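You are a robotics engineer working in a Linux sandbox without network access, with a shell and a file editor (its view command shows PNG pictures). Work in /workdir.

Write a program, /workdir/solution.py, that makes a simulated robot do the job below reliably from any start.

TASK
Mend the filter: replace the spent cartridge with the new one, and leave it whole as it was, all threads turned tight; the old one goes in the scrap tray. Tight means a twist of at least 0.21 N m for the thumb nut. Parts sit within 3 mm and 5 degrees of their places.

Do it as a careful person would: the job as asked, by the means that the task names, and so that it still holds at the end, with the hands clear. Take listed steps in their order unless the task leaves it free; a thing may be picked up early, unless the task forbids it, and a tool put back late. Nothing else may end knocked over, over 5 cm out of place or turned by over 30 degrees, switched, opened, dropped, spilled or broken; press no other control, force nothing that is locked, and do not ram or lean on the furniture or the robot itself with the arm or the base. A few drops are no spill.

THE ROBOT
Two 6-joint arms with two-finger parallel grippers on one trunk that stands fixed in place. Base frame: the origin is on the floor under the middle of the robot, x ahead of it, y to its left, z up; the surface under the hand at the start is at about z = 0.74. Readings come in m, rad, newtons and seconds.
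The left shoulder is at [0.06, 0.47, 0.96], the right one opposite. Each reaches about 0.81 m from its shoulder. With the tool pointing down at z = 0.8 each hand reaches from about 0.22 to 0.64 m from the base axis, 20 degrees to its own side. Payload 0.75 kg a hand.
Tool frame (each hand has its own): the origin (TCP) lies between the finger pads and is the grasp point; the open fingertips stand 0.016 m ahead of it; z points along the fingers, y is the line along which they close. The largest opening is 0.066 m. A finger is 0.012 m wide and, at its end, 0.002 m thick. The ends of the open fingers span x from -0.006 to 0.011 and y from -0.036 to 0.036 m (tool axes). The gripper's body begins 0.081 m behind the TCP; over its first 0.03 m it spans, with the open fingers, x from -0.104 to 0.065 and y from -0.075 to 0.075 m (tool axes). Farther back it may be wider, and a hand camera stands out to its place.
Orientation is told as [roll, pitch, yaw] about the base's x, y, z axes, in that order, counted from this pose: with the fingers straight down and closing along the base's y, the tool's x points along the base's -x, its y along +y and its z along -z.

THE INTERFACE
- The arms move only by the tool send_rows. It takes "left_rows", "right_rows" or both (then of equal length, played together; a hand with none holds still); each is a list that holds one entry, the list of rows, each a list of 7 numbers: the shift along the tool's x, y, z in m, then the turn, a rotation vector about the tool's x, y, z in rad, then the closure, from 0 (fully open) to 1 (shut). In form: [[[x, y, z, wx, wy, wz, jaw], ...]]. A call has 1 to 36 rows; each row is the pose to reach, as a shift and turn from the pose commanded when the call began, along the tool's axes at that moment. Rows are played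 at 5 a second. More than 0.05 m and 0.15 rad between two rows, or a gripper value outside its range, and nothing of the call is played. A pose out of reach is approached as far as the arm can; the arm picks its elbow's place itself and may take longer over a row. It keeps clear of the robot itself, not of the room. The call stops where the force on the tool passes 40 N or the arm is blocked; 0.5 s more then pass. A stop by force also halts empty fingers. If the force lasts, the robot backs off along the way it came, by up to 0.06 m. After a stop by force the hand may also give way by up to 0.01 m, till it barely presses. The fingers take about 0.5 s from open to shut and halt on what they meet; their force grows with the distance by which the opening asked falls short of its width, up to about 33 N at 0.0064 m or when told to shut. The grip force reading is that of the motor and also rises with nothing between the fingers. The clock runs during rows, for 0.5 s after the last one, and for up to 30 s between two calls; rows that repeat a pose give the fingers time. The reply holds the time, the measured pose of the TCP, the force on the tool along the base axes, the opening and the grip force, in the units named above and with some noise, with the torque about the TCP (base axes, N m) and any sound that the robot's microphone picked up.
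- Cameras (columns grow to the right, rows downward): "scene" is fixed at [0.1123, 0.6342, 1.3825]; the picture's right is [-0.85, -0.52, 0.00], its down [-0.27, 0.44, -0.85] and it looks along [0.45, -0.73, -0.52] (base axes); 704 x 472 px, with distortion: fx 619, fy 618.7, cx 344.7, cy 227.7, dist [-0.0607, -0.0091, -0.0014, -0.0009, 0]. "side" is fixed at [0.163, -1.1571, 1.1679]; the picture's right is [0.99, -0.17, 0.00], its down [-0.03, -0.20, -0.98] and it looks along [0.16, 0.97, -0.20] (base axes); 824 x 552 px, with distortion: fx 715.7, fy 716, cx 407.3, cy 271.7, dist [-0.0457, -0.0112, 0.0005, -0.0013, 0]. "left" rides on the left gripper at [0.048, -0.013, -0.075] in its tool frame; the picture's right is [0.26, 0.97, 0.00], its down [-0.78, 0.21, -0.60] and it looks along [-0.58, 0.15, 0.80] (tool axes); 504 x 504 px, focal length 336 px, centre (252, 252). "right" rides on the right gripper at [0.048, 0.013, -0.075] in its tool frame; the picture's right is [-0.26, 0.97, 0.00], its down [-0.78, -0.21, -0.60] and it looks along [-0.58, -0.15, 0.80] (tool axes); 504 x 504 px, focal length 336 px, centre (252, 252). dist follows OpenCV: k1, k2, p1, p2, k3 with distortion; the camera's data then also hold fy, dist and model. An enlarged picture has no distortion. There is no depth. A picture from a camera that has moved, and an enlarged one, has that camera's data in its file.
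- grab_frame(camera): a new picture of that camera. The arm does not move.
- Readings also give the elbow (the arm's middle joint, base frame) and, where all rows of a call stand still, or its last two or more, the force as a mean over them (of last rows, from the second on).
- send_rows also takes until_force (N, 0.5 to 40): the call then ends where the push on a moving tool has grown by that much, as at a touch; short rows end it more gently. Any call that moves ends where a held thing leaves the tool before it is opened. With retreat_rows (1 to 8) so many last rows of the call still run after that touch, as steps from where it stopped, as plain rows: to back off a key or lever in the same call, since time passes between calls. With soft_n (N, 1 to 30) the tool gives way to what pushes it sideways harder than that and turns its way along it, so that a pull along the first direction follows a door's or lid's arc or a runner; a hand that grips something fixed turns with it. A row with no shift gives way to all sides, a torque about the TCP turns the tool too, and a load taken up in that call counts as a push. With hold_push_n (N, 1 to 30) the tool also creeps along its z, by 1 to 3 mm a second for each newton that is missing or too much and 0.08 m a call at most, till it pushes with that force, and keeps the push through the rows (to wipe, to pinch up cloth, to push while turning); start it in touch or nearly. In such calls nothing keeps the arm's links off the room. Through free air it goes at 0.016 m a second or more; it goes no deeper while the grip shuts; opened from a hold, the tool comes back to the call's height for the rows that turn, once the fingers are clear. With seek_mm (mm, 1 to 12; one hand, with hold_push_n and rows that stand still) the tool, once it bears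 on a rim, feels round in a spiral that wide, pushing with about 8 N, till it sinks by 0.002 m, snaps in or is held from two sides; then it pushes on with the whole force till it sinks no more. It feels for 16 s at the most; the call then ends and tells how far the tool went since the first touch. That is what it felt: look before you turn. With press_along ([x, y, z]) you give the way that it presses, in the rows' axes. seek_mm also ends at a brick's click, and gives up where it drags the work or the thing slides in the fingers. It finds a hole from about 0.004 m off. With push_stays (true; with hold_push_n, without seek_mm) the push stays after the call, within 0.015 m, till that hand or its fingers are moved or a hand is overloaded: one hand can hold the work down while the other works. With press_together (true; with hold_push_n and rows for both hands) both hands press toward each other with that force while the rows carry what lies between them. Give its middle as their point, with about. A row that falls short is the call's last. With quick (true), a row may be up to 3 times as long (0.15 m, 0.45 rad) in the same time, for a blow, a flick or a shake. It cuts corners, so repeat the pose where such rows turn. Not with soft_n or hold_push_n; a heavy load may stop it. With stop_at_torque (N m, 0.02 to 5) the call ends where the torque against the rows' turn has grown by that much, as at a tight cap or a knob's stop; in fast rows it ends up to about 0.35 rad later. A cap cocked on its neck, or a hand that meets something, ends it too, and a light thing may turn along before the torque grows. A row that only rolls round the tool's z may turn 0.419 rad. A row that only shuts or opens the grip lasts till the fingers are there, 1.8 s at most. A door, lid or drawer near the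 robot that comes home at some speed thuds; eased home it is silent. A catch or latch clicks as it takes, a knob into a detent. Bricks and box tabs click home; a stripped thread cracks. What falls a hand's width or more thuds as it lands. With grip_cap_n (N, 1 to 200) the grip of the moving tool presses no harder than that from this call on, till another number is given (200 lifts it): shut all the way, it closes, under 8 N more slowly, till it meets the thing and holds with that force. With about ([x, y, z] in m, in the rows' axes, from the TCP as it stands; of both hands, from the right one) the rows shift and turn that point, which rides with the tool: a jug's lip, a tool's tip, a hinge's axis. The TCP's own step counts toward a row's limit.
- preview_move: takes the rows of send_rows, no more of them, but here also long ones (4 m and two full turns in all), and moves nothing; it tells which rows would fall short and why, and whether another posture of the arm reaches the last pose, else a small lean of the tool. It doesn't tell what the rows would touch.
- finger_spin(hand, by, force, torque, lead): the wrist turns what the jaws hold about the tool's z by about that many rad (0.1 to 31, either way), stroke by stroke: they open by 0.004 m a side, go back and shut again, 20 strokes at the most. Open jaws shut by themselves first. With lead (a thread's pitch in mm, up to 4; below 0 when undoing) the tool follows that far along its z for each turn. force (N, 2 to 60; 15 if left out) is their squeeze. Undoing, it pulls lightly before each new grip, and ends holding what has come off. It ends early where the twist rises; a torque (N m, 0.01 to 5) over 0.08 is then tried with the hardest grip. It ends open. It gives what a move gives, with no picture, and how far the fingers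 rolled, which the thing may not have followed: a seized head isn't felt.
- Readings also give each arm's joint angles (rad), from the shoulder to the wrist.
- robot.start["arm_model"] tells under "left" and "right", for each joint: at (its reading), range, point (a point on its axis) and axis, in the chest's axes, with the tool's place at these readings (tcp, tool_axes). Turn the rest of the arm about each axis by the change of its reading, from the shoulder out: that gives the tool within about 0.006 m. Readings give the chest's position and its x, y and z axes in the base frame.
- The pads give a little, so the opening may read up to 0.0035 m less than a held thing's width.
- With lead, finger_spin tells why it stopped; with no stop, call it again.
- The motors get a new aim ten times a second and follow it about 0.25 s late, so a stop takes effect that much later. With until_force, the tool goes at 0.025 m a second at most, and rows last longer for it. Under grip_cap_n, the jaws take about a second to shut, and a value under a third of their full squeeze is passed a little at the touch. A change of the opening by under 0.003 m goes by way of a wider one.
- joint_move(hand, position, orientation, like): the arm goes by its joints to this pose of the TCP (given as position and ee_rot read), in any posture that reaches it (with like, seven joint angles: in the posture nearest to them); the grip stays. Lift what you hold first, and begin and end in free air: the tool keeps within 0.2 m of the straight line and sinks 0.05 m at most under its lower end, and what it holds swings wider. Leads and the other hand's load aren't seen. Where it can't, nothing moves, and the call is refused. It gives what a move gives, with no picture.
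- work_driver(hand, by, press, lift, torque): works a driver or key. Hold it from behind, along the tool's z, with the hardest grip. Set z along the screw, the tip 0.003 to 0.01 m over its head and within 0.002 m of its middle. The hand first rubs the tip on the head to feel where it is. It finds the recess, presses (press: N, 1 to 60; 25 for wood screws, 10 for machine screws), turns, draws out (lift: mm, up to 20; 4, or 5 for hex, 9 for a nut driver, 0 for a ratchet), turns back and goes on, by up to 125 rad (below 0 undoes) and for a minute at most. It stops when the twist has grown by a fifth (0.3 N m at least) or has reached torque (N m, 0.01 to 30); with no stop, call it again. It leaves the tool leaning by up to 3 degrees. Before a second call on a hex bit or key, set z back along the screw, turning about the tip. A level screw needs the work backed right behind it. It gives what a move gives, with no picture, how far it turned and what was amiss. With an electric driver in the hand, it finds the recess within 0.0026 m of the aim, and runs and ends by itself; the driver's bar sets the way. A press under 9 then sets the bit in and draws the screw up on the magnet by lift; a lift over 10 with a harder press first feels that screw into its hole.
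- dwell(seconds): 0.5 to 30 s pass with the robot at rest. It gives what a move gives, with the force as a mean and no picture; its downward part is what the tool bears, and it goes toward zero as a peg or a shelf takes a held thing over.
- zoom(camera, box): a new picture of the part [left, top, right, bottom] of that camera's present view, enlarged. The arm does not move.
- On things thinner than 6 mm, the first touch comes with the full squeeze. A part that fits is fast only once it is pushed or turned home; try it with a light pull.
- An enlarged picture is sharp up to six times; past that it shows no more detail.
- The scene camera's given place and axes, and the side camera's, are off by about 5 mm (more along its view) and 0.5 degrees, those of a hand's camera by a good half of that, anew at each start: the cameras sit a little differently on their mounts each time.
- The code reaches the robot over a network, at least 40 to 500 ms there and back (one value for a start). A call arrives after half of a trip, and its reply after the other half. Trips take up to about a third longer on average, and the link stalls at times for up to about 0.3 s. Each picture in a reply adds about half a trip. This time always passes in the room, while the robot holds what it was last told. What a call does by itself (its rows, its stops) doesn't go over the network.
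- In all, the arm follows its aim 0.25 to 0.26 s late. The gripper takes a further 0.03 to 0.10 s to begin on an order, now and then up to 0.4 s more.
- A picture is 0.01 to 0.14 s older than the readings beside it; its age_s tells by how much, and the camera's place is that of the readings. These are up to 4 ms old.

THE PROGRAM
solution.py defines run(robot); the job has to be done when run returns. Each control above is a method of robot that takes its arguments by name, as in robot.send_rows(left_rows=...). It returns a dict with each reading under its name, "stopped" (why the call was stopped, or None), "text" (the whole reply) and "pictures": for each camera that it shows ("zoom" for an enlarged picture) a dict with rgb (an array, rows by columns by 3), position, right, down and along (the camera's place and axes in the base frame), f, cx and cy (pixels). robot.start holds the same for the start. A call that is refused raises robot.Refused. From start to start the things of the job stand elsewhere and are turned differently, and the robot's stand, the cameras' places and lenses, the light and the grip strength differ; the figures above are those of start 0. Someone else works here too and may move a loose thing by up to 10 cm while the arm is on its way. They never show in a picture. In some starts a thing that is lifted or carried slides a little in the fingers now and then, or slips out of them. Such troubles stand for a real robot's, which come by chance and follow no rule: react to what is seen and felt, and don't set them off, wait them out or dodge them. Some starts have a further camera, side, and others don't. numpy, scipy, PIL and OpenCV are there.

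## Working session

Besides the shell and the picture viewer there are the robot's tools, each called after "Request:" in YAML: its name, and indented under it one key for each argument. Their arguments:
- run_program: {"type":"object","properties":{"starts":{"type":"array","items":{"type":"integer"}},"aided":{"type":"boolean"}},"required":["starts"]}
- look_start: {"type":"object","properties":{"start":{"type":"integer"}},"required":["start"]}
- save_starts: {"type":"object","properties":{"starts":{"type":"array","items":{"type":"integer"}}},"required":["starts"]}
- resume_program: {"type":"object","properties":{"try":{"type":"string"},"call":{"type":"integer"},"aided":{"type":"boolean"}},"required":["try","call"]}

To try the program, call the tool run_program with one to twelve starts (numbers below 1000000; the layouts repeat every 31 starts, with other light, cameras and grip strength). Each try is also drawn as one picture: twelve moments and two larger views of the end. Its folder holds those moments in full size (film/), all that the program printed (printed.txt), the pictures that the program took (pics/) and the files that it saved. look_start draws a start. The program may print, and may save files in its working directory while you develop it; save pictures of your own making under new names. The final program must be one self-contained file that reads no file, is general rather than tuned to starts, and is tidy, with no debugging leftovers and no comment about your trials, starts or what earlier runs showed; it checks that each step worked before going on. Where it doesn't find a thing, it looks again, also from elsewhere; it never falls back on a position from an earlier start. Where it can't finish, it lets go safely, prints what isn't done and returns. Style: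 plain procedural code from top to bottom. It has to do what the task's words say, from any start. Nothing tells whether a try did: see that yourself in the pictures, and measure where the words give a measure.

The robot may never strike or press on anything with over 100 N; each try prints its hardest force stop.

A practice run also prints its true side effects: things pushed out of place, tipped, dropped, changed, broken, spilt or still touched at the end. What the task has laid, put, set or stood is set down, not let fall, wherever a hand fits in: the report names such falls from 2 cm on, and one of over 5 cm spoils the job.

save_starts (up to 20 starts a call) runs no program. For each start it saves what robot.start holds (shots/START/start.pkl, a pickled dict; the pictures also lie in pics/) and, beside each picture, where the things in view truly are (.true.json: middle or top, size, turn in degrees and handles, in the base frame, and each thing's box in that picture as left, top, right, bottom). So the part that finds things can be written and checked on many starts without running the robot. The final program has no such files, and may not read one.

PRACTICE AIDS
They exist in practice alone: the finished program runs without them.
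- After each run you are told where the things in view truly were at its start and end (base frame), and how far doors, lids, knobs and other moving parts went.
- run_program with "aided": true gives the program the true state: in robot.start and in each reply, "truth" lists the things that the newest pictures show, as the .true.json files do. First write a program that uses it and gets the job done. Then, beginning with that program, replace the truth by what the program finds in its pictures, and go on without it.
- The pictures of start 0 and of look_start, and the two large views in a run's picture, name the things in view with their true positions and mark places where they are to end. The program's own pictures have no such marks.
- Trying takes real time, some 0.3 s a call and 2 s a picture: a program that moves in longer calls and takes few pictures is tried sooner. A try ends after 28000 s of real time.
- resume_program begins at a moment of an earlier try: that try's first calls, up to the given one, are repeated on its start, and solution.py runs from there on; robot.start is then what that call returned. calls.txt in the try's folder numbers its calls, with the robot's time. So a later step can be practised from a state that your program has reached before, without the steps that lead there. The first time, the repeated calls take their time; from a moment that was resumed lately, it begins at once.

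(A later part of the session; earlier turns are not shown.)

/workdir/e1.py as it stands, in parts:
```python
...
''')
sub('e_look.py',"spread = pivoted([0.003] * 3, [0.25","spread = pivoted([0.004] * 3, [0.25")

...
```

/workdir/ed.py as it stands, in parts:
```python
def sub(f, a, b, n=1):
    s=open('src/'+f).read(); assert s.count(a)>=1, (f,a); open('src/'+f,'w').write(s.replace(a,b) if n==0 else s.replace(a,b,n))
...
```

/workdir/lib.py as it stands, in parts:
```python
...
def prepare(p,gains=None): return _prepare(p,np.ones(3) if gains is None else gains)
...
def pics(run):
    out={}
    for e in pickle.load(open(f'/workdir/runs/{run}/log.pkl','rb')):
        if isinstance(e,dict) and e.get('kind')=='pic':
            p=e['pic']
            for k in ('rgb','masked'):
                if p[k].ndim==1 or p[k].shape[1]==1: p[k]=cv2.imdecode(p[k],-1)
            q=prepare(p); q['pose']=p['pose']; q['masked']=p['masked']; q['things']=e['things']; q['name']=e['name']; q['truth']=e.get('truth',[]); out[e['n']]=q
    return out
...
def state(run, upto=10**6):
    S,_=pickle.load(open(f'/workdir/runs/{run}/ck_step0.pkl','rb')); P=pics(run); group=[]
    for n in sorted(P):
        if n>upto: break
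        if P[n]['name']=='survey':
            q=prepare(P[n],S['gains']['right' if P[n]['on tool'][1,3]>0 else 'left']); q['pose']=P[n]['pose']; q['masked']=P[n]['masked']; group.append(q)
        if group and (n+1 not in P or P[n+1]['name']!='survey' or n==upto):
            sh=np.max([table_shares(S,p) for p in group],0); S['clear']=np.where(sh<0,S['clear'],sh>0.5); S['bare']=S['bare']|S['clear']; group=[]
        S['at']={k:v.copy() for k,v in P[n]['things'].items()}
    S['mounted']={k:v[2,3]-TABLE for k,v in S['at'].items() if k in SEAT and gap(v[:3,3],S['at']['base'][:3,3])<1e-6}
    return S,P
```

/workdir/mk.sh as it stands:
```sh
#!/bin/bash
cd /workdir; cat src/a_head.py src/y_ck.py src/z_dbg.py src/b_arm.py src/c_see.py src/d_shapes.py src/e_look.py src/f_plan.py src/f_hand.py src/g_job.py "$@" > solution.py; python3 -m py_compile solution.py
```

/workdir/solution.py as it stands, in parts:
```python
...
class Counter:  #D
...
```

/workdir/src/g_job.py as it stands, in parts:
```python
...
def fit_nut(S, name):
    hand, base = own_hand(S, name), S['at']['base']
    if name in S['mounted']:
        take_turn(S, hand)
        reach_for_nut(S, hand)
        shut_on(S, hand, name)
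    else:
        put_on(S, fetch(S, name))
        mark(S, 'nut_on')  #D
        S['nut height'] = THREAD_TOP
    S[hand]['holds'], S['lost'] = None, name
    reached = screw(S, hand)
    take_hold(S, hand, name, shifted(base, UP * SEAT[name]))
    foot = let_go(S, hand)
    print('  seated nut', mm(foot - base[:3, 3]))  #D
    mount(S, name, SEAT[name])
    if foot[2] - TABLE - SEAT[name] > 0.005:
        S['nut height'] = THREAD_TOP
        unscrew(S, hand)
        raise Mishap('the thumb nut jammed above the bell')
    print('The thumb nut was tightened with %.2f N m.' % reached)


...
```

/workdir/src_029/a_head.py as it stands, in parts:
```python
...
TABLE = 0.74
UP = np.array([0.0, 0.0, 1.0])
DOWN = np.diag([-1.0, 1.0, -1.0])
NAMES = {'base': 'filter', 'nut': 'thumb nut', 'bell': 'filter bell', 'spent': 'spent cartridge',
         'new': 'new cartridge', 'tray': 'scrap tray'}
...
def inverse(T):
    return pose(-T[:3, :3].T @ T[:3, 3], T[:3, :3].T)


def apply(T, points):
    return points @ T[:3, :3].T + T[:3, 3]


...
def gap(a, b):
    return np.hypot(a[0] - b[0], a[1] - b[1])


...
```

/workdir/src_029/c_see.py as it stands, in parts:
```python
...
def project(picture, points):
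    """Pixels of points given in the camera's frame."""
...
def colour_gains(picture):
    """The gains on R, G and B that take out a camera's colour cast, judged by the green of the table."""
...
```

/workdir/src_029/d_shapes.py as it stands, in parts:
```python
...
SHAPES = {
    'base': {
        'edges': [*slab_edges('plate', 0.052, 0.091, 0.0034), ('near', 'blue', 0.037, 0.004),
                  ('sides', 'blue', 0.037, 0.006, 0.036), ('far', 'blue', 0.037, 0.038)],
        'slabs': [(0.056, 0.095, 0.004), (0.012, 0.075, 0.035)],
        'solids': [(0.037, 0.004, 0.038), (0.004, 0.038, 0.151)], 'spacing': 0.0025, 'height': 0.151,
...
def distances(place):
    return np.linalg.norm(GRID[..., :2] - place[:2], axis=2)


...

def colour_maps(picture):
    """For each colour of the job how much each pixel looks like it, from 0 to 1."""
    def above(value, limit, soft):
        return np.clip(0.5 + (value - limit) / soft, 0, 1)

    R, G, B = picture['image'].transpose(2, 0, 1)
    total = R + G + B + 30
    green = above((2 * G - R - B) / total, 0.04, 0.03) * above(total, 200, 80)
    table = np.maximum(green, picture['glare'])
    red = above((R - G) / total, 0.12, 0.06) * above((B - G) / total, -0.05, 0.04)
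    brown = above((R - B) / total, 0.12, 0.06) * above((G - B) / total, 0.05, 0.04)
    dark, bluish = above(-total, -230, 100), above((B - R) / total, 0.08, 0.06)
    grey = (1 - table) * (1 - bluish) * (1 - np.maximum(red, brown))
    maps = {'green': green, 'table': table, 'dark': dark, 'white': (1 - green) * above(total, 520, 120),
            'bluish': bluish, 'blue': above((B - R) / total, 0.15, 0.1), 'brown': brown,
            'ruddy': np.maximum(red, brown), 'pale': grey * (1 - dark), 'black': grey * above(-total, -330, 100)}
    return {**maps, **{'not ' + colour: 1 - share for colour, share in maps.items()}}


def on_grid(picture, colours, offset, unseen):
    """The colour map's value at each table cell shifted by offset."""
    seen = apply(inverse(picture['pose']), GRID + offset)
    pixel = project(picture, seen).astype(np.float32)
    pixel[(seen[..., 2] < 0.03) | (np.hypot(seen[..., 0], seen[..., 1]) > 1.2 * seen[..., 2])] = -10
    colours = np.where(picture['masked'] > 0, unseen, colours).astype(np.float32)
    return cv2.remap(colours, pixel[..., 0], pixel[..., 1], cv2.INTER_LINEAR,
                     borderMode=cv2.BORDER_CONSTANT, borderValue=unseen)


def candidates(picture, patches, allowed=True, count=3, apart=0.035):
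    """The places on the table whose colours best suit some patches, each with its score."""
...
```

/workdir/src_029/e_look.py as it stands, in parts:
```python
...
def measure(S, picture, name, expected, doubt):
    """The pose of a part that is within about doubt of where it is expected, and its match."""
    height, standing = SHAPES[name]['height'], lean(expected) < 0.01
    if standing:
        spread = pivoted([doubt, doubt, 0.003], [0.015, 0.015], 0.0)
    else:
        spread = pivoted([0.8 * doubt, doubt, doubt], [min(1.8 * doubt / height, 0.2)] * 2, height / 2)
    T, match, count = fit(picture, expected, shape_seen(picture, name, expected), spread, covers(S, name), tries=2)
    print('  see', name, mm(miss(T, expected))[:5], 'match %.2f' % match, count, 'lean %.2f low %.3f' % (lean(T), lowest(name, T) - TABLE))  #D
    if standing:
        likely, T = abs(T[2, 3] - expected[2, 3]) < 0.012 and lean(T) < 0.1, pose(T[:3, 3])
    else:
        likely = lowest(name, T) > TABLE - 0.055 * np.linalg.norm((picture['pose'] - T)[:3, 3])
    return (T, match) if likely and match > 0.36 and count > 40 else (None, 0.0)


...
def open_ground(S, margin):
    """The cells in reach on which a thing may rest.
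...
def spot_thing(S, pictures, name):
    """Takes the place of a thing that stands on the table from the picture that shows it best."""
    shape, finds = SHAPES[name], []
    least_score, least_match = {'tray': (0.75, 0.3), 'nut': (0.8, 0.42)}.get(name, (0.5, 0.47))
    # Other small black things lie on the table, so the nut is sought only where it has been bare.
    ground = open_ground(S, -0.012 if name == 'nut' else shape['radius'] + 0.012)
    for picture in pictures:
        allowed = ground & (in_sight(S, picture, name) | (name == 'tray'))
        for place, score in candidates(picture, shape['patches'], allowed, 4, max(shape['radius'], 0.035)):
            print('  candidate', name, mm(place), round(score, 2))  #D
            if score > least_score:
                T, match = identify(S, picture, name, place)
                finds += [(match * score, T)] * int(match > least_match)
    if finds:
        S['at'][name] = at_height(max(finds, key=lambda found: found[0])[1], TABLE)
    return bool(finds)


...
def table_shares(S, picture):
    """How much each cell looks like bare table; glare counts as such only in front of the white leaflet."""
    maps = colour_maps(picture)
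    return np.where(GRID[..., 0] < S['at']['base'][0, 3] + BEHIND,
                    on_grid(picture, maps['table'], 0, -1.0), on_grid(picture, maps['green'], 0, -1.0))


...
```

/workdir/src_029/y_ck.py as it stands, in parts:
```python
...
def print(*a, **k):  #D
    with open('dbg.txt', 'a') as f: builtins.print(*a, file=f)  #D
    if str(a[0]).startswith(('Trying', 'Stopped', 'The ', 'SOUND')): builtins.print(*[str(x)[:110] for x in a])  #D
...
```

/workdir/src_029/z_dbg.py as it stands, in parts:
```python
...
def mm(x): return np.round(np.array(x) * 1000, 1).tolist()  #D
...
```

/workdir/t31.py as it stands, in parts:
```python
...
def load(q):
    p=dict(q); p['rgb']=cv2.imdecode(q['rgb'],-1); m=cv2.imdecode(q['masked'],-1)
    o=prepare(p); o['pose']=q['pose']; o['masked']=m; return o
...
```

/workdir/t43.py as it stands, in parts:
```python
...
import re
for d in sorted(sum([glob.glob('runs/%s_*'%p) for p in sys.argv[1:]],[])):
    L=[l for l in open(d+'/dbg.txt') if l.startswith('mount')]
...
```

View /workdir/v/a.png

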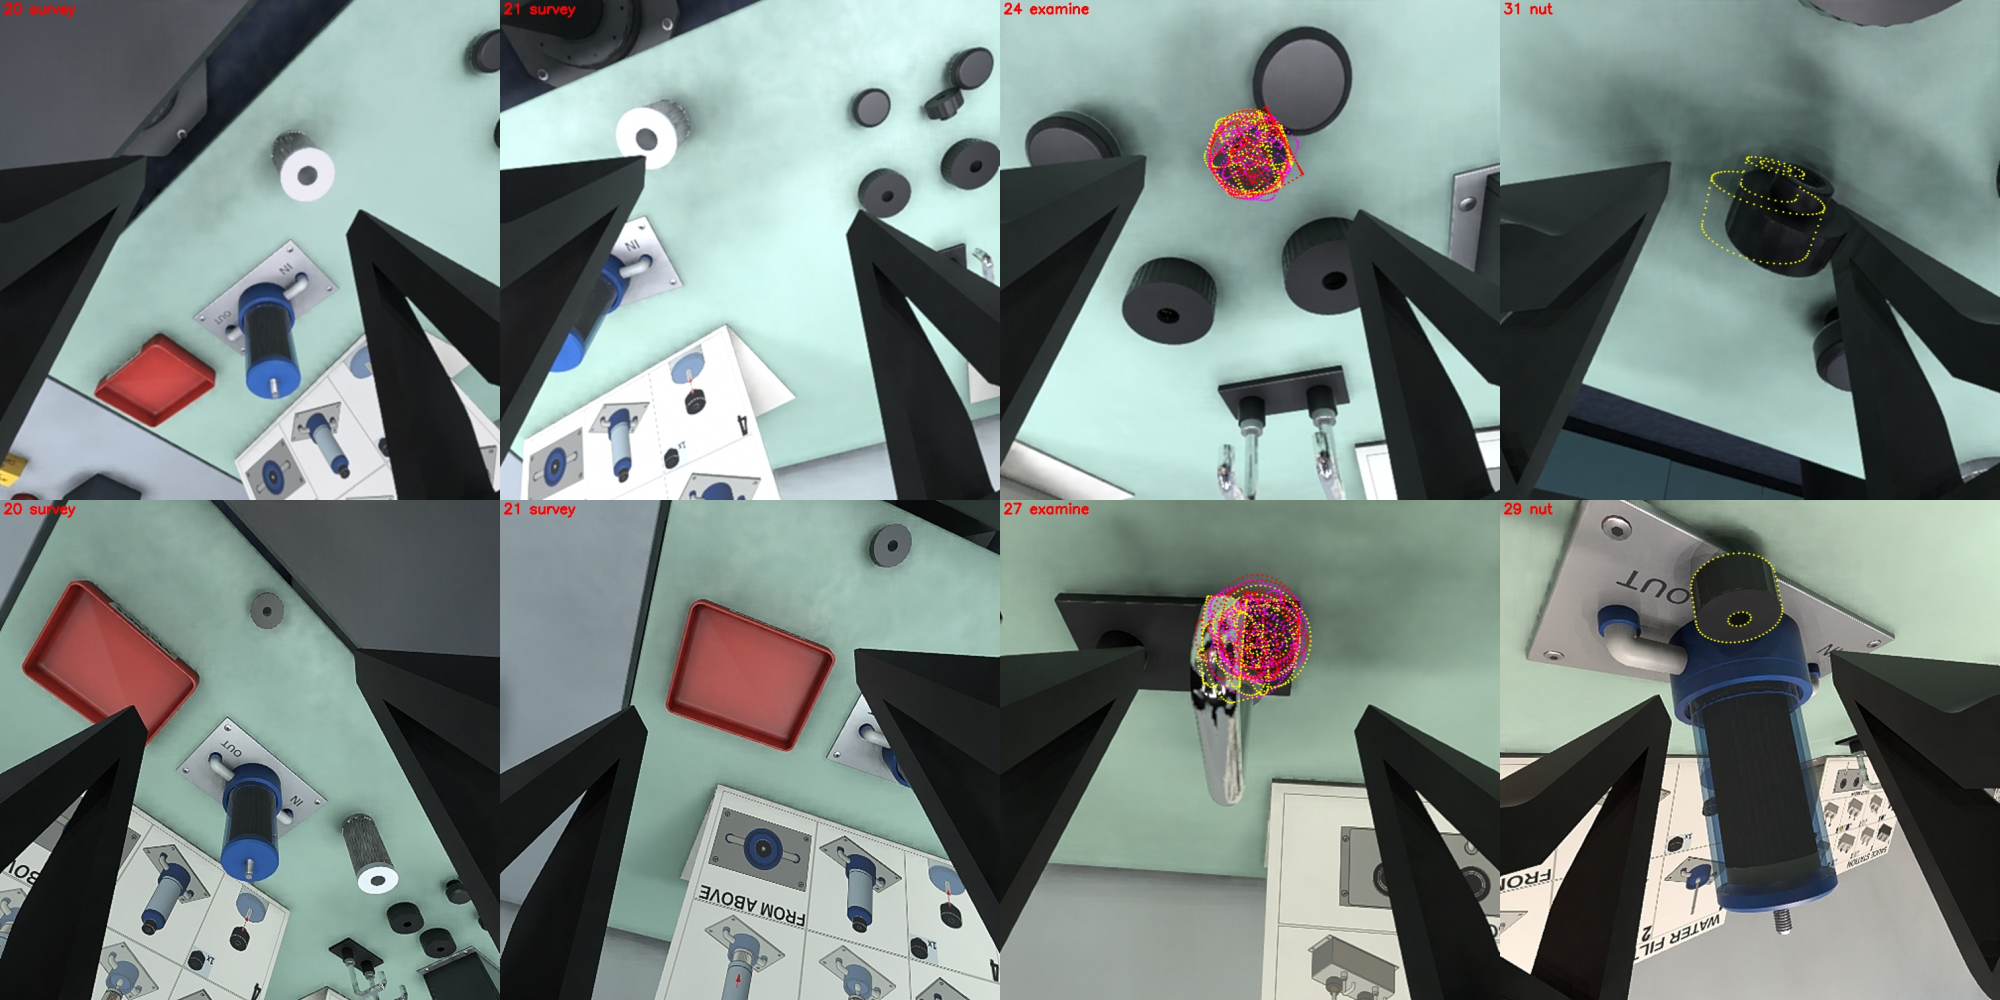

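```bash
cd /workdir && export OPENBLAS_NUM_THREADS=1 && cat > t46.py <<'E'
from lib import *
import lib
rows=[]
for d in sorted(sum([glob.glob('runs/%s_*'%p) for p in ('023','024','029','030','031')],[]))[int(sys.argv[1])::2]:
    try: S,_=pickle.load(open(d+'/ck_step0.pkl','rb'))
    except Exception: continue
    L=pickle.load(open(d+'/log.pkl','rb')); base=next(e['centre'] for e in L if e.get('name')=='filter bell' and e['kind']=='truth'); nut=None; seen=set()
    for e in L:
        if e['kind']=='truth' and e['name']=='thumb nut': nut=e
        if e['kind']=='pic' and e['name']=='survey' and nut and 0.74<nut['centre'][2]<0.765:
            p=e['pic']; place=np.r_[np.array(nut['centre'][:2])-base[:2]+e['things']['base'][:2,3],TABLE]
            px=project(p,apply(inverse(p['pose']),place+0.01*UP)); key=(tuple(np.round(px/30)),round(place[0],2))
            if px.min()<25 or px.max()>480 or key in seen: continue
            seen.add(key)
            p['rgb']=cv2.imdecode(p['rgb'],-1); m=cv2.imdecode(p['masked'],-1)
            if m[int(px[1])-15:int(px[1])+15,int(px[0])-15:int(px[0])+15].any(): continue
            hand='right' if p['on tool'][1,3]>0 else 'left'
            q=prepare(p,S['gains'][hand] if 'gains' in S else colour_gains(p)); q['pose']=p['pose']; q['masked']=m
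            sc=[]
            for lim in (330,370,410,450):
                src=open('src/d_shapes.py').read(); src=src[src.index('def colour_maps'):src.index('def on_grid')].replace('-330','-%d'%lim); exec(src,lib.__dict__)
                c=candidates(q,SHAPES['nut']['patches'],distances(place)<0.03,1); sc.append(round(float(c[0][1]),2) if c else 0)
            rows.append((d[5:],e['n'],nut['tilt'],sc))
pickle.dump(rows,open('/tmp/r%s.pkl'%sys.argv[1],'wb'))
E
(python3 t46.py 0 & python3 t46.py 1; wait); python3 - <<'E'
import pickle,numpy as np
R=pickle.load(open('/tmp/r0.pkl','rb'))+pickle.load(open('/tmp/r1.pkl','rb'))
A=np.array([r[3] for r in R]); print(len(A),(A>0.8).mean(0),np.median(A,0))
for r in sorted(R,key=lambda r:r[3][0])[:40:2]: print(r)
E
```

```text
176 [0.86931818 0.94318182 0.98295455 0.98863636] [0.99 1.   1.   1.  ]
('023_start4', 31, 0, [0, 0, 0, 0])
('030_start205', 28, 0, [0, 0.72, 0.95, 1.0])
('031_start80', 88, 0, [0, 0.71, 0.96, 1.0])
('031_start204', 39, 0, [0.55, 0.78, 0.98, 0.98])
('029_start266', 21, 0, [0.59, 0.83, 1.0, 1.0])
('031_start81', 20, 0, [0.59, 0.88, 1.0, 1.0])
('023_start55', 21, 0, [0.64, 0.8, 1.0, 1.0])
('023_start19', 21, 0, [0.68, 0.87, 0.99, 0.99])
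('031_start81', 21, 0, [0.69, 0.86, 1.0, 1.0])
('030_start210', 21, 180, [0.73, 0.94, 1.0, 1.0])
('031_start82', 64, 90, [0.78, 0.77, 0.77, 0.77])
('031_start88', 22, 90, [0.8, 0.81, 0.81, 0.81])
('031_start205', 20, 180, [0.83, 0.86, 0.87, 0.87])
('029_start236', 20, 0, [0.85, 1.0, 1.0, 1.0])
('023_start55', 20, 0, [0.88, 1.0, 1.0, 1.0])
('030_start208', 130, 90, [0.89, 0.89, 0.89, 0.89])
('031_start210', 28, 0, [0.9, 1.0, 1.0, 1.0])
('023_start18', 31, 0, [0.91, 1.0, 1.0, 1.0])
('031_start82', 21, 90, [0.91, 0.91, 0.91, 0.91])
('030_start208', 34, 43, [0.92, 0.92, 0.92, 0.92])
```

```bash
cd /workdir && export OPENBLAS_NUM_THREADS=1 && sed -i 's/above(-total, -330, 100)/above(-total, -420, 100)/' src/d_shapes.py && python3 - <<'E'
import glob,re
for d in sorted(glob.glob('runs/02[0-9]_*')+glob.glob('runs/03*')):
    try: L=open(d+'/dbg.txt').read().splitlines()
    except: continue
    out=[]
    for i,l in enumerate(L):
        m=re.match(r'  see (nut|bell|spent|new) (\[.*?\]) match ([\d.]+) (\d+)',l)
        if m and 0.15<float(m.group(3))<0.40 and not L[i-1].startswith('  candidate') and (m.group(1)=='nut' or any('step' in x for x in L[max(i-3,0):i])):
            out.append('%s %s %s%s'%(m.group(1),m.group(3),[round(x) for x in eval(m.group(2))[:3]],'!' if L[i+1].startswith('Trying') else ''))
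    if out: print(d[5:],' | '.join(out[:5]))
E
cat t18.py
```

```text
021_start19 nut 0.21 [10, -1, -8]! | nut 0.24 [-10, -2, 6]! | nut 0.23 [-12, -1, 9]! | nut 0.24 [8, -3, 2]! | nut 0.25 [-12, -1, 8]!
021_start23 nut 0.20 [-2, -2, 1]! | nut 0.20 [-1, -2, 0]!
021_start8 nut 0.18 [-1, 1, 5]! | nut 0.19 [-2, 2, 4]! | nut 0.18 [0, -4, 1]! | nut 0.25 [1, 2, -7]! | nut 0.18 [0, 1, 3]!
022_start10 new 0.30 [-1, -10, 7]!
022_start13 nut 0.18 [0, 1, -1]! | nut 0.21 [-1, -6, -5]! | nut 0.21 [0, 1, 1]! | nut 0.20 [0, 1, -1]! | nut 0.20 [0, 1, 0]!
022_start18 bell 0.16 [-5, 32, 8]! | bell 0.16 [25, 31, 7]! | bell 0.25 [11, 33, -1]!
022_start19 spent 0.28 [-3, -2, 3]!
022_start3 new 0.34 [-1, 0, -1]!
022_start5 nut 0.18 [17, 21, -3]!
022_start8 nut 0.22 [-1, -1, -6]! | nut 0.23 [-1, 0, -4]! | nut 0.17 [-1, 0, 8]! | nut 0.18 [-1, 0, 8]! | nut 0.23 [-1, 0, -4]!
022_start9 nut 0.29 [-6, 3, 3]
029_start212 nut 0.28 [-3, -7, -1]
030_start208 nut 0.21 [10, -13, 1]!
030_start209 nut 0.38 [0, 0, 1] | new 0.18 [4, -7, 0]!
031_start205 nut 0.28 [0, -8, 2]
031_start85 nut 0.36 [0, 0, 0]! | nut 0.37 [-1, 0, 0]
031_start86 nut 0.36 [1, 0, 1] | nut 0.35 [0, 0, 0]! | nut 0.36 [1, 0, 1]! | nut 0.37 [2, 0, 1] | nut 0.37 [0, 0, 0]
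from lib import *
import lib; lib.print=lambda *a,**k:None
cases=pickle.load(open('cases.pkl','rb'))
st=pickle.load(open('shots/0/start.pkl','rb'))
def pp(p0):
    p=prepare(p0); p['pose']=p0['pose']; p['masked']=p0['masked']; return p
for c in cases[int(sys.argv[1])::2]:
    name=c['name']; P=[pp(p) for p in c['pics']]
    S={'at':dict(c['pics'][0]['things']),'finds':[]}
    S['bare']=np.any([table_shares(S,p) > 0.5 for p in map(pp,c['first'])], 0)
    for h in HANDS: S[h]=make_arm(st,h)
    how='stand' if spot_thing(S,P[:2],name) or spot_thing(S,P[2:],name) else 'fallen' if spot_fallen(S,P,name) else None
    T=S['at'].get(name)
    tr=[m for m,X in S['finds'] if np.linalg.norm(middle(name,X)-c['centre'])<0.03]; fa=[m for m,X in S['finds'] if np.linalg.norm(middle(name,X)-c['centre'])>=0.03]
    print(c['run'][9:],name,c['truth']['tilt'],how,how and int(np.linalg.norm(middle(name,T)-c['centre'])*1e3),*(['T%.2f F%.2f'%(max(tr,default=0),max(fa,default=0))] if how!='stand' else []),end=' | ',flush=True)
```

```bash
cd /workdir && export OPENBLAS_NUM_THREADS=1 && python3 - <<'E'
from ed import *
sub('e_look.py',"    return (T, match) if likely and match > 0.36 and count > 40 else (None, 0.0)","    return (T, match) if likely and match > (0.32 if name == 'nut' else 0.36) and count > 40 else (None, 0.0)")
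E
cat > t47.py <<'E'
# false nut finds: in surveys made while the nut is still on the rod
from lib import *
import lib,builtins
out=[]; lib.print=lambda *a,**k: out.append(a)
for d in sorted(sum([glob.glob('runs/%s_*'%p) for p in ('029','031')],[]))[int(sys.argv[1])::2]:
    S,P=state(d[5:],12); S['at'].pop('nut'); res=[]
    for n in P:
        if P[n]['name']=='survey' and n<=12:
            q=prepare(P[n],S['gains']['right' if P[n]['on tool'][1,3]>0 else 'left']); q['pose']=P[n]['pose']; q['masked']=P[n]['masked']; out.clear()
            if spot_thing(S,[q],'nut'): res.append((n,mm(S['at'].pop('nut')[:2,3]),[a[3] for a in out if 'candidate' in a[0]][:2],[a[1][:1] for a in out if 'posture' in a[0]]))
    builtins.print(d[5:],res,flush=True)
E
(timeout 560 python3 t47.py 0 > /tmp/a.txt & timeout 560 python3 t47.py 1 > /tmp/b.txt; wait); cat /tmp/a.txt /tmp/b.txt | sed 's/np.float[0-9]*//g' | cut -c1-260
```

```text
029_start201 [(3, [590.0, 245.0], [(0.82), (0.82)], [[], [(14, 0.88, 0.51)]])]
029_start213 [(3, [677.5, 292.5], [(0.92), (0.83)], [[(36, 1.51, 0.55)], [], [(22, 0.86, 0.42)]])]
029_start224 [(3, [677.5, 255.0], [(0.82), (0.81)], [[(28, 0.89, 0.46)], [(13, 0.86, 0.54)]])]
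029_start235 [(8, [500.0, 15.0], [(0.83), (0.76)], [[(13, 1.12, 0.5)]]), (11, [503.3, 13.3], [(0.83), (0.76)], [[(17, 1.12, 0.5)]])]
029_start266 [(8, [512.5, 17.5], [(0.84), (0.74)], [[(10, 0.74, 0.46)]]), (11, [513.3, 18.3], [(0.84), (0.75)], [[(11, 1.07, 0.44)]])]
029_start277 [(3, [590.0, -220.0], [(0.86), (0.83)], [[(14, 0.87, 0.52)], []]), (8, [592.5, 100.0], [(0.86), (0.82)], [[(8, 0.74, 0.47)], [(11, 0.59, 0.39)]]), (11, [565.0, 310.0], [(0.86), (0.83)], [[(8, 0.73, 0.46)], [(38, 0.59, 0.53)]])]
031_start204 [(3, [360.0, -25.0], [(0.84), (0.83)], [[(13, 0.67, 0.4)], [(25, 0.82, 0.43)]]), (8, [513.3, 20.0], [(0.82), (0.75)], [[(9, 0.96, 0.43)]]), (11, [513.3, 23.3], [(0.84), (0.75)], [[(13, 1.07, 0.46)]])]
031_start210 []
031_start81 [(3, [360.0, -20.0], [(0.87), (0.81)], [[(28, 1.1, 0.45)], [(4, 1.49, 0.43)]]), (5, [505.0, 355.0], [(0.89), (0.68)], [[(46, 1.67, 0.54)]])]
031_start83 [(9, [545.0, -15.0], [(0.83), (0.76)], [[(10, 1.06, 0.51)]]), (12, [552.5, -10.0], [(0.8), (0.76)], [[(15, 1.11, 0.52)]])]
031_start85 [(3, [410.0, 30.0], [(0.83), (0.78)], [[(25, 0.97, 0.43)]]), (8, [588.3, 118.3], [(0.82), (0.8)], [[(15, 0.84, 0.57)]]), (11, [565.0, 320.0], [(0.82), (0.8)], [[(23, 0.71, 0.43)], [(41, 0.58, 0.54)]])]
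031_start87 [(3, [415.0, -30.0], [(0.83), (0.82)], [[(19, 0.73, 0.41)], [(29, 0.87, 0.45)]])]
029_start212 [(3, [605.0, 220.0], [(0.87), (0.8)], [[(19, 0.65, 0.43)], [(29, 0.94, 0.45)]]), (8, [600.0, -97.5], [(0.86), (0.79)], [[(18, 0.89, 0.55)]])]
029_start214 [(3, [590.0, 230.0], [(0.85), (0.8)], [[(10, 0.75, 0.49)], [(25, 0.72, 0.49)]])]
029_start230 [(9, [550.0, -17.5], [(0.83), (0.75)], [[(8, 0.78, 0.54)]]), (10, [560.0, 480.0], [(0.83), (0.6)], [[(42, 1.73, 0.52)]]), (12, [555.0, -15.0], [(0.84), (0.75)], [[(14, 1.09, 0.5)]])]
029_start236 [(3, [511.7, -276.7], [(0.84), (0.82)], [[(17, 0.83, 0.39)], [(15, 0.67, 0.43)]]), (5, [510.0, 360.0], [(0.9), (0.77)], [[(45, 1.65, 0.52)]]), (8, [520.0, 47.5], [(0.81), (0.76)], [[(16, 1.1, 0.5)]]), (9, [630.0, 155.0], [(0.88), (0.6)], [[(16, 1.
029_start274 [(12, [540.0, -30.0], [(0.84), (0.74)], [[(10, 0.78, 0.52)]])]
029_start62 [(3, [690.0, 310.0], [(0.89), (0.78)], [[(38, 0.99, 0.61)]])]
031_start205 [(5, [515.0, 355.0], [(0.91), (0.72)], [[(41, 1.67, 0.51)]])]
031_start80 [(8, [507.5, 46.3], [(0.83), (0.73)], [[(21, 1.11, 0.49)]]), (11, [511.3, 45.0], [(0.83), (0.74)], [[(21, 1.12, 0.52)]])]
031_start82 [(8, [578.3, -41.7], [(0.82), (0.64)], [[(29, 0.83, 0.48)]]), (11, [578.8, -43.7], [(0.81), (0.64)], [[(33, 0.84, 0.5)]])]
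031_start84 [(9, [620.0, -97.5], [(0.81), (0.81)], [[(15, 0.88, 0.51)], []]), (12, [620.0, -95.0], [(0.82), (0.81)], [[(15, 0.87, 0.52)], []])]
031_start86 [(3, [360.0, -15.0], [(0.84), (0.83)], [[(26, 0.85, 0.43)], []]), (8, [505.0, 48.3], [(0.83), (0.73)], [[(17, 1.06, 0.52)]]), (11, [505.0, 45.0], [(0.83), (0.72)], [[(18, 1.07, 0.53)]])]
031_start88 [(3, [600.0, 290.0], [(0.87), (0.79)], [[(6, 0.75, 0.44)]])]
```

```bash
cd /workdir && export OPENBLAS_NUM_THREADS=1 && python3 - <<'E'
from ed import *
sub('e_look.py','''    # Other small black things lie on the table, so the nut is sought only where it has been bare.
    ground = open_ground(S, -0.012 if name == 'nut' else shape['radius'] + 0.012)
''','''    # Other small black things are about, so the nut is sought only where the table was bare and is so no more.
    ground = open_ground(S, -0.012) & ~S['clear'] if name == 'nut' else open_ground(S, shape['radius'] + 0.012)
''')
E
cat > t47.py <<'E'
# nut finds per survey, with the nut on the table or not
from lib import *
import lib,builtins
out=[]; lib.print=lambda *a,**k: out.append(a)
for d in sorted(sum([glob.glob('runs/%s_*'%p) for p in sys.argv[2:]],[]))[int(sys.argv[1])::2]:
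    S,P=state(d[5:],0); res=[]; group=[]; nut=None; seen=set()
    L=pickle.load(open(d+'/log.pkl','rb')); base=next(e['centre'] for e in L if e.get('name')=='filter bell' and e['kind']=='truth'); TR={}
    for e in L:
        if e['kind']=='truth' and e['name']=='thumb nut': nut=e
        if e['kind']=='pic' and nut: TR[e['n']]=np.array(nut['centre'])-np.r_[base[:2],0]+np.r_[e['things']['base'][:2,3],0]
    for n in sorted(P):
        if P[n]['name']!='survey' or n<11: continue
        hand='right' if P[n]['on tool'][1,3]>0 else 'left'
        q=prepare(P[n],S['gains'][hand]); q['pose']=P[n]['pose']; q['masked']=P[n]['masked']; group.append(q)
        if len(group)<3: continue
        sh=np.max([table_shares(S,p) for p in group],0); S['clear']=np.where(sh<0,S['clear'],sh>0.5); S['bare']=S['bare']|S['clear']
        S['at']={k:v.copy() for k,v in P[n]['things'].items()}; key=(hand,tuple(np.round(TR[n],2)))
        if key not in seen and TR[n][2]<0.77:
            seen.add(key); out.clear(); ok=spot_thing(S,group,'nut'); err=ok and int(1e3*gap(S['at']['nut'][:3,3],TR[n]))
            ps=[(a[1][0][0] if a[1] else 0, int(gap(np.array(b[2])/1e3,TR[n])>0.03)) for b,a in zip(out,out[1:]) if 'posture' in a[0]]
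            res.append('%d%s:%s T%s F%s'%(n,hand[0],err,[m for m,f in ps if not f],[m for m,f in ps if f and m]))
        group=[]
    builtins.print(d[5:],' | '.join(res),flush=True)
E
(timeout 570 python3 t47.py 0 031 > /tmp/a.txt & timeout 570 python3 t47.py 1 031 > /tmp/b.txt; wait); cat /tmp/a.txt /tmp/b.txt | sed 's/np.float[0-9]*//g' | cut -c1-360
```

```text
031_start204 22r:2 T[55, 62] F[] | 40r:5 T[64, 71] F[] | 92r:4 T[71] F[]
031_start210 30r:2 T[52, 64] F[] | 79r:1 T[67] F[]
031_start81 22r:0 T[46, 62] F[] | 25l:241 T[] F[27]
031_start83 30l:4 T[62] F[] | 41r:7 T[70] F[]
031_start85 30r:4 T[73] F[] | 82r:1 T[70] F[] | 87l:6 T[63] F[]
031_start87 30l:4 T[57] F[] | 41r:2 T[78] F[]
031_start205 22r:0 T[27, 35] F[] | 40r:5 T[70] F[] | 94r:3 T[70] F[] | 107r:1 T[57, 58] F[] | 126r:0 T[54] F[] | 144r:1 T[56] F[]
031_start80 30r:2 T[62, 68] F[] | 85l:False T[] F[]
031_start82 22l:2 T[51] F[] | 37l:3 T[56] F[8, 28] | 55l:1 T[57] F[8, 28] | 66r:False T[] F[]
031_start84 30l:4 T[62] F[] | 41r:4 T[82] F[]
031_start86 22r:1 T[61] F[]
031_start88 22l:3 T[69, 61, 65] F[] | 40l:3 T[65, 70, 61] F[] | 71r:1 T[38] F[]
```

```bash
cd /workdir && export OPENBLAS_NUM_THREADS=1 && (timeout 570 python3 t47.py 0 030 029 > /tmp/a.txt & timeout 570 python3 t47.py 1 030 029 > /tmp/b.txt; wait); cat /tmp/a.txt /tmp/b.txt | sed 's/np.float[0-9]*//g' | cut -c1-300
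```

```text
029_start201 22l:4 T[63] F[] | 33r:0 T[45] F[17]
029_start213 22l:3 T[67] F[] | 33r:1 T[62] F[37]
029_start224 22l:3 T[63] F[] | 33r:5 T[65] F[]
029_start235 22r:2 T[61, 69] F[]
029_start266 22r:3 T[53, 69] F[]
029_start277 23r:2 T[65] F[]
030_start202 22l:7 T[64] F[26, 13, 12, 32, 28] | 33r:8 T[69] F[36, 47, 51]
030_start204 22r:9 T[59, 43] F[36]
030_start206 22l:3 T[41, 65] F[] | 38l:4 T[71, 73, 70] F[] | 49r:11 T[63] F[]
030_start208 22l:3 T[67] F[16, 20, 61, 13] | 33l:2 T[65] F[12, 16, 48] | 36r:16 T[76] F[] | 131l:5 T[57, 58] F[58] | 149l:5 T[58] F[21, 60]
030_start210 22r:2 T[60, 62] F[]
030_start215 22r:6 T[55] F[] | 36l:1 T[56] F[]
029_start212 23l:3 T[72, 57, 59] F[] | 42l:2 T[62, 57] F[] | 60l:1 T[65, 62] F[32] | 71r:5 T[54] F[]
029_start214 22l:5 T[39, 56] F[] | 33r:4 T[73] F[]
029_start230 22l:1 T[71] F[41] | 33r:6 T[55] F[]
029_start236 22r:3 T[60, 68] F[]
029_start274 22l:5 T[66] F[] | 33r:6 T[73] F[]
029_start62 22l:2 T[65] F[] | 33r:2 T[69] F[]
030_start203 22l:6 T[63] F[21, 50] | 44r:8 T[73] F[]
030_start205 22r:3 T[45, 60] F[]
030_start207 22l:False T[] F[] | 25r:866 T[] F[21]
030_start209 22r:5 T[61] F[37] | 27l:6 T[58] F[] | 38r:9 T[71] F[] | 68l:2 T[68] F[8, 18, 16, 19, 32]
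030_start211 22l:4 T[70] F[21] | 33r:12 T[74] F[] | 86l:8 T[65, 76] F[25, 19, 33, 11, 33] | 102l:2 T[73] F[25, 19, 32, 32]
030_start216 22l:19 T[70] F[13, 15, 27, 16, 18] | 44r:26 T[74] F[23]
```

```bash
cd /workdir && export OPENBLAS_NUM_THREADS=1 && cat > t48.py <<'E'
import pickle,glob,sys,numpy as np
for d in sorted(glob.glob('runs/0[123]*_*')):
    try: L=pickle.load(open(d+'/log.pkl','rb'))
    except Exception: continue
    L=[e for e in L if isinstance(e,dict)]
    N={'nut':'thumb nut','bell':'filter bell','spent':'spent cartridge','new':'new cartridge'}
    base=next((e['centre'] for e in L if e.get('name')=='filter bell' and e['kind']=='truth'),None)
    if base is None: continue
    for i,e in enumerate(L):
        if e.get('kind')=='move' and e['stopped'] and 'left the tool' in e['stopped'] and e.get('holds'):
            prev=[x for x in L[:i] if x.get('kind')=='move'][-1]
            after=[x for x in L[i:] if x.get('kind')=='truth' and x['name']==N[e['holds']]][:3]
            print(d[5:],e['holds'],'t %d'%e['t'],e['stopped'][11:17],'from',np.round((prev['tcp'][:3,3]-np.r_[base[:2],0.74])*1e3).astype(int),'to',np.round((e['tcp'][:3,3]-np.r_[base[:2],0.74])*1e3).astype(int),'->',after and (np.round((after[-1]['centre']-np.r_[base[:2],0.74])*1e3).astype(int).tolist(),after[-1]['tilt']))
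E
python3 t48.py
```

```text
015_start2 spent t 237 row 10 from [ -1 -21 109] to [  1 -22 201] -> ([0, 0, 77], 0)
015_start4 bell t 181 row 10 from [-134   70  260] to [-136   73  133] -> ([-211, 343, -711], 90)
018_start1 nut t 142 row 7  from [  1   9 180] to [  1   8 188] -> ([-3, -3, 156], 28)
018_start21 new t 259 row 15 from [-95 -76  81] to [-57 -47 245] -> ([-141, -154, 23], 90)
018_start27 spent t 247 row 9  from [-10 -12 111] to [-10 -11 193] -> ([0, 0, 77], 0)
018_start4 bell t 283 row 9  from [-75 155  94] to [-74 155 201] -> ([-68, 148, 52], 0)
021_start10 new t 457 row 14 from [-78 291 290] to [-58 212 252] -> ([-121, 225, 47], 180)
021_start23 bell t 540 row 15 from [-103  -82   93] to [-103  -82  261] -> ([-17, -108, 29], 90)
021_start23 bell t 824 row 11 from [ -97 -174   35] to [ -97 -172  143] -> ([-202, -127, 29], 90)
022_start18 bell t 169 row 14 from [ 11   5 124] to [ 13   5 261] -> ([0, -1, 82], 0)
022_start19 bell t 159 row 9  from [ -4   4 123] to [ -2   6 211] -> ([0, 0, 82], 0)
022_start19 new t 402 row 13 from [-55 160  81] to [-57 154 222] -> ([-78, 72, 23], 90)
022_start23 new t 373 row 10 from [ 49 234  31] to [ 49 232 131] -> ([74, 243, 23], 90)
023_start1 bell t 173 row 12 from [-114  -71  262] to [-114  -69  123] -> ([-106, -80, 52], 0)
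023_start19 bell t 270 row 9  from [-114   39   95] to [-114   40  188] -> ([-106, 33, 52], 0)
023_start2 spent t 241 row 10 from [ -9  -3 108] to [-10  -2 200] -> ([0, 0, 77], 0)
024_start63 bell t 200 row 8  from [-104  -72  265] to [-106  -75  163] -> ([-111, -80, 52], 0)
029_start212 nut t 142 row 12 from [  7 131 191] to [  6 131  47] -> ([-82, 262, 10], 180)
029_start212 bell t 466 row 11 from [-113 -100   94] to [-112 -102  214] -> ([-378, 230, -711], 90)
029_start236 bell t 342 row 16 from [-114   48   94] to [-113   47  262] -> ([-103, 31, 52], 0)
029_start277 nut t 154 row 11 from [-124   20  186] to [-122   20   49] -> ([-123, 25, 10], 0)
031_start83 spent t 269 row 11 from [  0  -9 111] to [  0  -8 216] -> ([0, 1, 77], 0)
031_start84 spent t 249 row 9  from [-11 -10 112] to [-10  -9 201] -> ([0, 0, 77], 0)
031_start84 spent t 284 row 14 from [-11 -10 114] to [-12 -11 248] -> ([0, 1, 77], 0)
031_start88 bell t 278 row 10 from [  2  12 124] to [  3  11 217] -> ([0, 0, 82], 0)
031_start88 bell t 312 row 14 from [  2  11 125] to [  1  12 261] -> ([0, 0, 82], 0)
```

```bash
cd /workdir && cat > final.sh <<'E'
#!/bin/bash
cd /workdir/src && cat a_head.py b_arm.py c_see.py d_shapes.py e_look.py f_plan.py f_hand.py g_job.py | grep -v '#D$' | sed -e :a -e '/^\n*$/{$d;N;ba' -e '}' > ../solution.py
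E
chmod +x final.sh && ./final.sh && wc solution.py && grep -n -e '#D' -e 'pickle' -e 'LOG' -e 'print' solution.py; python3 -m pyflakes solution.py 2>&1 | head; cat > lint.py <<'E'
import ast,builtins,collections
src=open('solution.py').read(); t=ast.parse(src)
loads=collections.Counter(n.id for n in ast.walk(t) if isinstance(n,ast.Name) and isinstance(n.ctx,ast.Load))
top=set()
for n in t.body:
    if isinstance(n,(ast.FunctionDef,ast.ClassDef)): names=[n.name]
    elif isinstance(n,ast.Assign): names=[x.id for x in ast.walk(n) if isinstance(x,ast.Name) and isinstance(x.ctx,ast.Store)]
    elif isinstance(n,(ast.Import,ast.ImportFrom)): names=[a.asname or a.name for a in n.names]
    else: names=[]
    top|=set(names)
    for k in names:
        if not loads[k] and k!='run': print('unused top',k)
for f in t.body:
    if isinstance(f,ast.FunctionDef):
        st={n.id for n in ast.walk(f) if isinstance(n,ast.Name) and isinstance(n.ctx,ast.Store)}|{a.arg for a in ast.walk(f) if isinstance(a,ast.arg)}|{n.name for n in ast.walk(f) if isinstance(n,(ast.FunctionDef,ast.ExceptHandler)) and n is not f and n.name}
        ld={n.id for n in ast.walk(f) if isinstance(n,ast.Name) and isinstance(n.ctx,ast.Load)}
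        if st-ld-{'_'}: print(f.name,'unused',st-ld-{'_'})
        if ld-st-top-set(dir(builtins)): print(f.name,'undefined',ld-st-top-set(dir(builtins)))
        if st&top: print(f.name,'shadows',st&top)
print('long',[(i+1,len(l)) for i,l in enumerate(src.splitlines()) if len(l)>115])
E
python3 lint.py
```

```text
 1702 10096 75937 solution.py
1600:    print('The thumb nut was tightened with %.2f N m.' % reached)
1668:            print('Trying again:', mishap)
1681:            print('The %s hand could not be cleared: %s.' % (hand, trouble))
1700:            print('Stopped: %s. Not done: %s.' % (trouble, ', '.join(words for words, *_ in STEPS[number:])))
python3.13: No module named pyflakes
outline shadows {'column'}
visible_edges shadows {'covers'}
nearest_peaks shadows {'middle'}
search shadows {'column', 'covers'}
refine shadows {'covers'}
fit shadows {'covers'}
assembled shadows {'name'}
all_round shadows {'name'}
shape_seen shadows {'name'}
middle shadows {'name'}
lowest shadows {'name'}
resting shadows {'name'}
lying_patches shadows {'name'}
mask_load shadows {'name'}
covers shadows {'name'}
spot_filter shadows {'name'}
measure shadows {'name'}
identify shadows {'name'}
in_sight shadows {'name'}
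spot_thing shadows {'name'}
can_lie shadows {'name'}
spot_fallen shadows {'name'}
find shadows {'name'}
gape shadows {'name'}
hindrance shadows {'name'}
grasp_pose shadows {'name'}
approach shadows {'name'}
release_lean shadows {'name'}
own_hand shadows {'name'}
working_tilt shadows {'name'}
suits shadows {'name'}
best_grip shadows {'name'}
choose_grip shadows {'name'}
side_step shadows {'name'}
free_spot shadows {'name'}
has_hold shadows {'name'}
take_hold shadows {'name'}
check_grip unused {'count'}
check_grip shadows {'name'}
come_near shadows {'name'}
close_in shadows {'name'}
shut_on shadows {'name'}
pick shadows {'name'}
let_go shadows {'upright', 'name'}
set_down shadows {'name'}
lower_past shadows {'name'}
mount shadows {'name'}
seat shadows {'name'}
look_round shadows {'name'}
put_aside shadows {'name'}
fetch shadows {'name'}
make_room shadows {'name'}
in_tray shadows {'name'}
scrap shadows {'name'}
fit_part shadows {'name'}
fit_nut shadows {'name'}
look_on_filter shadows {'name'}
attempt shadows {'name'}
run shadows {'name'}
long [(613, 119), (617, 117), (848, 121), (1062, 116), (1164, 116), (1182, 126), (1199, 123), (1691, 125)]
```

```bash
cd /workdir && export OPENBLAS_NUM_THREADS=1 && cat > t49.py <<'E'
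import pickle,glob,sys,numpy as np
N={'nut':'thumb nut','bell':'filter bell','spent':'spent cartridge','new':'new cartridge'}
for d in sorted(glob.glob('runs/0[123]*_*')):
    try: L=pickle.load(open(d+'/log.pkl','rb'))
    except Exception: continue
    L=[e for e in L if isinstance(e,dict)]; last={}; touched={}; out=[]
    for e in L:
        if e.get('kind')=='move' and e.get('holds'): touched[N[e['holds']]]=True
        if e.get('kind')=='truth':
            k=e['name']; c=np.array(e['centre'])
            if k in last and not touched.get(k) and np.linalg.norm(c-last[k][0])>0.02 and abs(c[2]-last[k][0][2])<0.003 and e['tilt']==last[k][2]==0: out.append('%s %d-%d %dmm'%(k,last[k][1],e['t'],1e3*np.linalg.norm(c-last[k][0])))
            last[k]=(c,e['t'],e['tilt']); touched[k]=False
    if out: print(d[5:],out)
E
python3 t49.py; sed -n '613p;617p;848p;1062p;1164p;1182p;1199p;1691p' solution.py
```

```text
015_start0 ['filter bell 482-486 180mm']
015_start10 ['filter bell 253-256 70mm', 'filter bell 286-289 141mm']
015_start13 ['filter bell 176-179 144mm', 'filter bell 290-293 143mm']
015_start18 ['filter bell 163-167 199mm']
015_start19 ['leaflet 208-227 655mm', 'leaflet 227-260 655mm', 'leaflet 284-297 655mm']
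015_start2 ['filter bell 189-193 169mm', 'filter bell 344-347 71mm', 'filter bell 386-390 186mm', 'thumb nut 441-446 220mm']
015_start23 ['filter bell 200-204 141mm']
015_start4 ['filter bell 175-179 142mm']
015_start7 ['filter bell 385-388 142mm', 'filter bell 499-502 142mm']
018_start11 ['spent cartridge 213-217 221mm']
018_start15 ['filter bell 183-187 164mm', 'spent cartridge 226-230 220mm']
018_start19 ['thumb nut 121-125 160mm']
018_start22 ['filter bell 185-189 238mm']
018_start24 ['filter bell 285-288 65mm']
018_start27 ['thumb nut 435-439 61mm']
018_start29 ['filter bell 231-234 122mm', 'filter bell 348-351 76mm']
018_start4 ['filter bell 169-172 164mm']
018_start6 ['filter bell 186-190 163mm']
019_start10 ['scrap tray 204-207 31mm']
019_start18 ['scrap tray 203-208 22mm']
019_start19 ['scrap tray 195-198 21mm']
019_start23 ['scrap tray 236-241 44mm']
019_start5 ['new cartridge 236-240 94mm']
021_start0 ['new cartridge 341-344 73mm', 'filter bell 527-531 145mm']
021_start10 ['filter bell 165-168 135mm']
021_start18 ['thumb nut 132-135 150mm', 'spent cartridge 252-254 20mm']
021_start19 ['new cartridge 405-409 272mm']
021_start22 ['filter bell 172-176 249mm']
021_start23 ['filter bell 198-202 134mm']
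021_start5 ['thumb nut 128-132 157mm', 'filter bell 165-168 137mm']
021_start8 ['new cartridge 440-443 139mm', 'filter bell 614-618 145mm']
022_start0 ['filter bell 508-511 90mm']
022_start10 ['filter bell 163-166 137mm']
022_start13 ['thumb nut 138-141 127mm', 'filter bell 177-181 142mm']
022_start18 ['scrap tray 238-242 27mm']
022_start19 ['thumb nut 125-128 160mm', 'filter bell 191-193 117mm']
022_start22 ['filter bell 182-186 248mm']
022_start23 ['filter bell 195-198 134mm']
022_start3 ['filter bell 191-194 166mm', 'scrap tray 231-234 21mm']
022_start5 ['thumb nut 125-128 158mm', 'scrap tray 201-204 32mm']
022_start8 ['filter bell 167-170 137mm', 'scrap tray 206-210 41mm', 'filter bell 494-498 226mm']
022_start9 ['filter bell 216-220 136mm', 'filter bell 568-572 113mm']
023_start1 ['filter bell 329-332 134mm']
023_start18 ['filter bell 165-168 127mm', 'filter bell 287-290 127mm']
023_start19 ['thumb nut 123-127 156mm', 'filter bell 159-162 116mm', 'thumb nut 347-350 157mm']
023_start21 ['filter bell 305-308 134mm']
023_start23 ['filter bell 341-344 137mm']
023_start27 ['filter bell 197-202 246mm', 'new cartridge 294-298 171mm']
023_start4 ['filter bell 169-172 132mm', 'filter bell 286-289 134mm']
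023_start55 ['filter bell 354-358 172mm']
023_start57 ['thumb nut 132-135 155mm', 'filter bell 168-171 142mm', 'filter bell 276-279 59mm', 'filter bell 309-313 199mm']
024_start47 ['filter bell 167-170 140mm']
024_start60 ['filter bell 181-185 134mm', 'filter bell 311-314 131mm', 'thumb nut 343-346 81mm']
024_start61 ['filter bell 348-352 131mm']
024_start62 ['filter bell 234-239 266mm', 'filter bell 373-378 269mm']
024_start63 ['filter bell 193-197 137mm', 'new cartridge 330-334 177mm']
024_start64 ['thumb nut 130-133 155mm', 'filter bell 291-295 244mm', 'thumb nut 339-343 154mm']
024_start66 ['filter bell 200-204 137mm']
024_start67 ['filter bell 199-203 140mm', 'filter bell 362-366 136mm']
024_start68 ['spent cartridge 206-210 210mm']
024_start69 ['filter bell 174-177 134mm', 'filter bell 296-299 136mm']
024_start70 ['filter bell 207-212 247mm', 'filter bell 363-369 248mm']
029_start201 ['filter bell 179-183 248mm', 'filter bell 296-300 245mm']
029_start212 ['thumb nut 135-139 163mm', 'filter bell 336-339 139mm']
029_start213 ['filter bell 166-170 246mm', 'filter bell 288-293 246mm']
029_start214 ['spent cartridge 264-269 212mm', 'filter bell 361-365 139mm']
029_start230 ['thumb nut 134-137 124mm', 'filter bell 304-307 137mm']
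029_start235 ['thumb nut 128-131 151mm', 'filter bell 166-170 109mm', 'filter bell 285-288 110mm']
029_start236 ['thumb nut 151-155 163mm', 'filter bell 196-200 122mm', 'filter bell 380-384 108mm']
029_start266 ['thumb nut 130-134 163mm', 'filter bell 168-171 114mm', 'filter bell 291-294 114mm']
029_start274 ['filter bell 178-182 140mm', 'new cartridge 270-274 223mm', 'filter bell 309-312 139mm']
029_start277 ['filter bell 386-390 139mm']
029_start62 ['spent cartridge 229-233 211mm', 'filter bell 321-326 266mm']
030_start202 ['filter bell 188-191 135mm']
030_start203 ['filter bell 406-410 137mm']
030_start205 ['leaflet 19-22 655mm', 'leaflet 22-24 655mm']
030_start206 ['filter bell 265-268 158mm', 'filter bell 475-479 155mm']
030_start208 ['filter bell 499-503 243mm']
030_start209 ['filter bell 276-279 134mm']
030_start211 ['new cartridge 303-306 142mm', 'filter bell 344-348 138mm']
030_start216 ['filter bell 240-244 144mm', 'filter bell 469-473 146mm', 'filter bell 964-968 180mm', 'filter bell 1124-1129 178mm']
031_start204 ['filter bell 239-242 110mm', 'filter bell 362-364 107mm']
031_start205 ['filter bell 272-275 153mm', 'filter bell 398-401 150mm']
031_start210 ['filter bell 210-213 181mm', 'thumb nut 389-393 65mm']
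031_start80 ['filter bell 230-234 117mm', 'filter bell 375-379 116mm']
031_start81 ['leaflet 166-172 655mm', 'leaflet 174-178 655mm']
031_start82 ['filter bell 335-338 136mm', 'thumb nut 656-659 159mm']
031_start83 ['new cartridge 362-366 124mm']
031_start84 ['filter bell 205-210 255mm', 'filter bell 393-397 78mm', 'filter bell 432-437 246mm']
031_start85 ['filter bell 360-364 138mm']
031_start87 ['filter bell 367-371 137mm']
031_start88 ['filter bell 347-351 138mm', 'filter bell 494-497 136mm']
        'patches': [('black', ring(0.01, 0.018)), ('black', ring(0.01, 0.01)), ('not black', ring(0.026, 0.014, 16))]},
        'patches': [('ruddy', ring(0.025, 0.01)), ('ruddy', ring(0.057, 0.02, 16)), ('table', ring(0.1, 0.02, 24))]},
            for place, _ in candidates(picture, SHAPES['base']['patches'], count=2) for yaw in np.arange(-1.2, 1.8, 0.4)]
    """How high all but the ignored parts reach over each cell: as they are, and widened by one and by two cells."""
                choices.append((cost + 0.25 * abs(roll) + trouble + 100 * (trouble > NO_ROOM), hand, T, tilt, roll))
    """How far beside a lying part's middle the hand comes down, so that a finger parts it from what it has rolled against."""
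    margins = [room - 0.05 - 0.2 * lying * SHAPES[name]['height'], span - 0.28, 3 * (0.57 - span), foot[0] + 0.015 - depth]
    S = {'robot': robot, 'at': {}, 'clear': False, 'bare': False, 'working': 'left', 'lost': None, 'nut height': SEAT['nut'],
```

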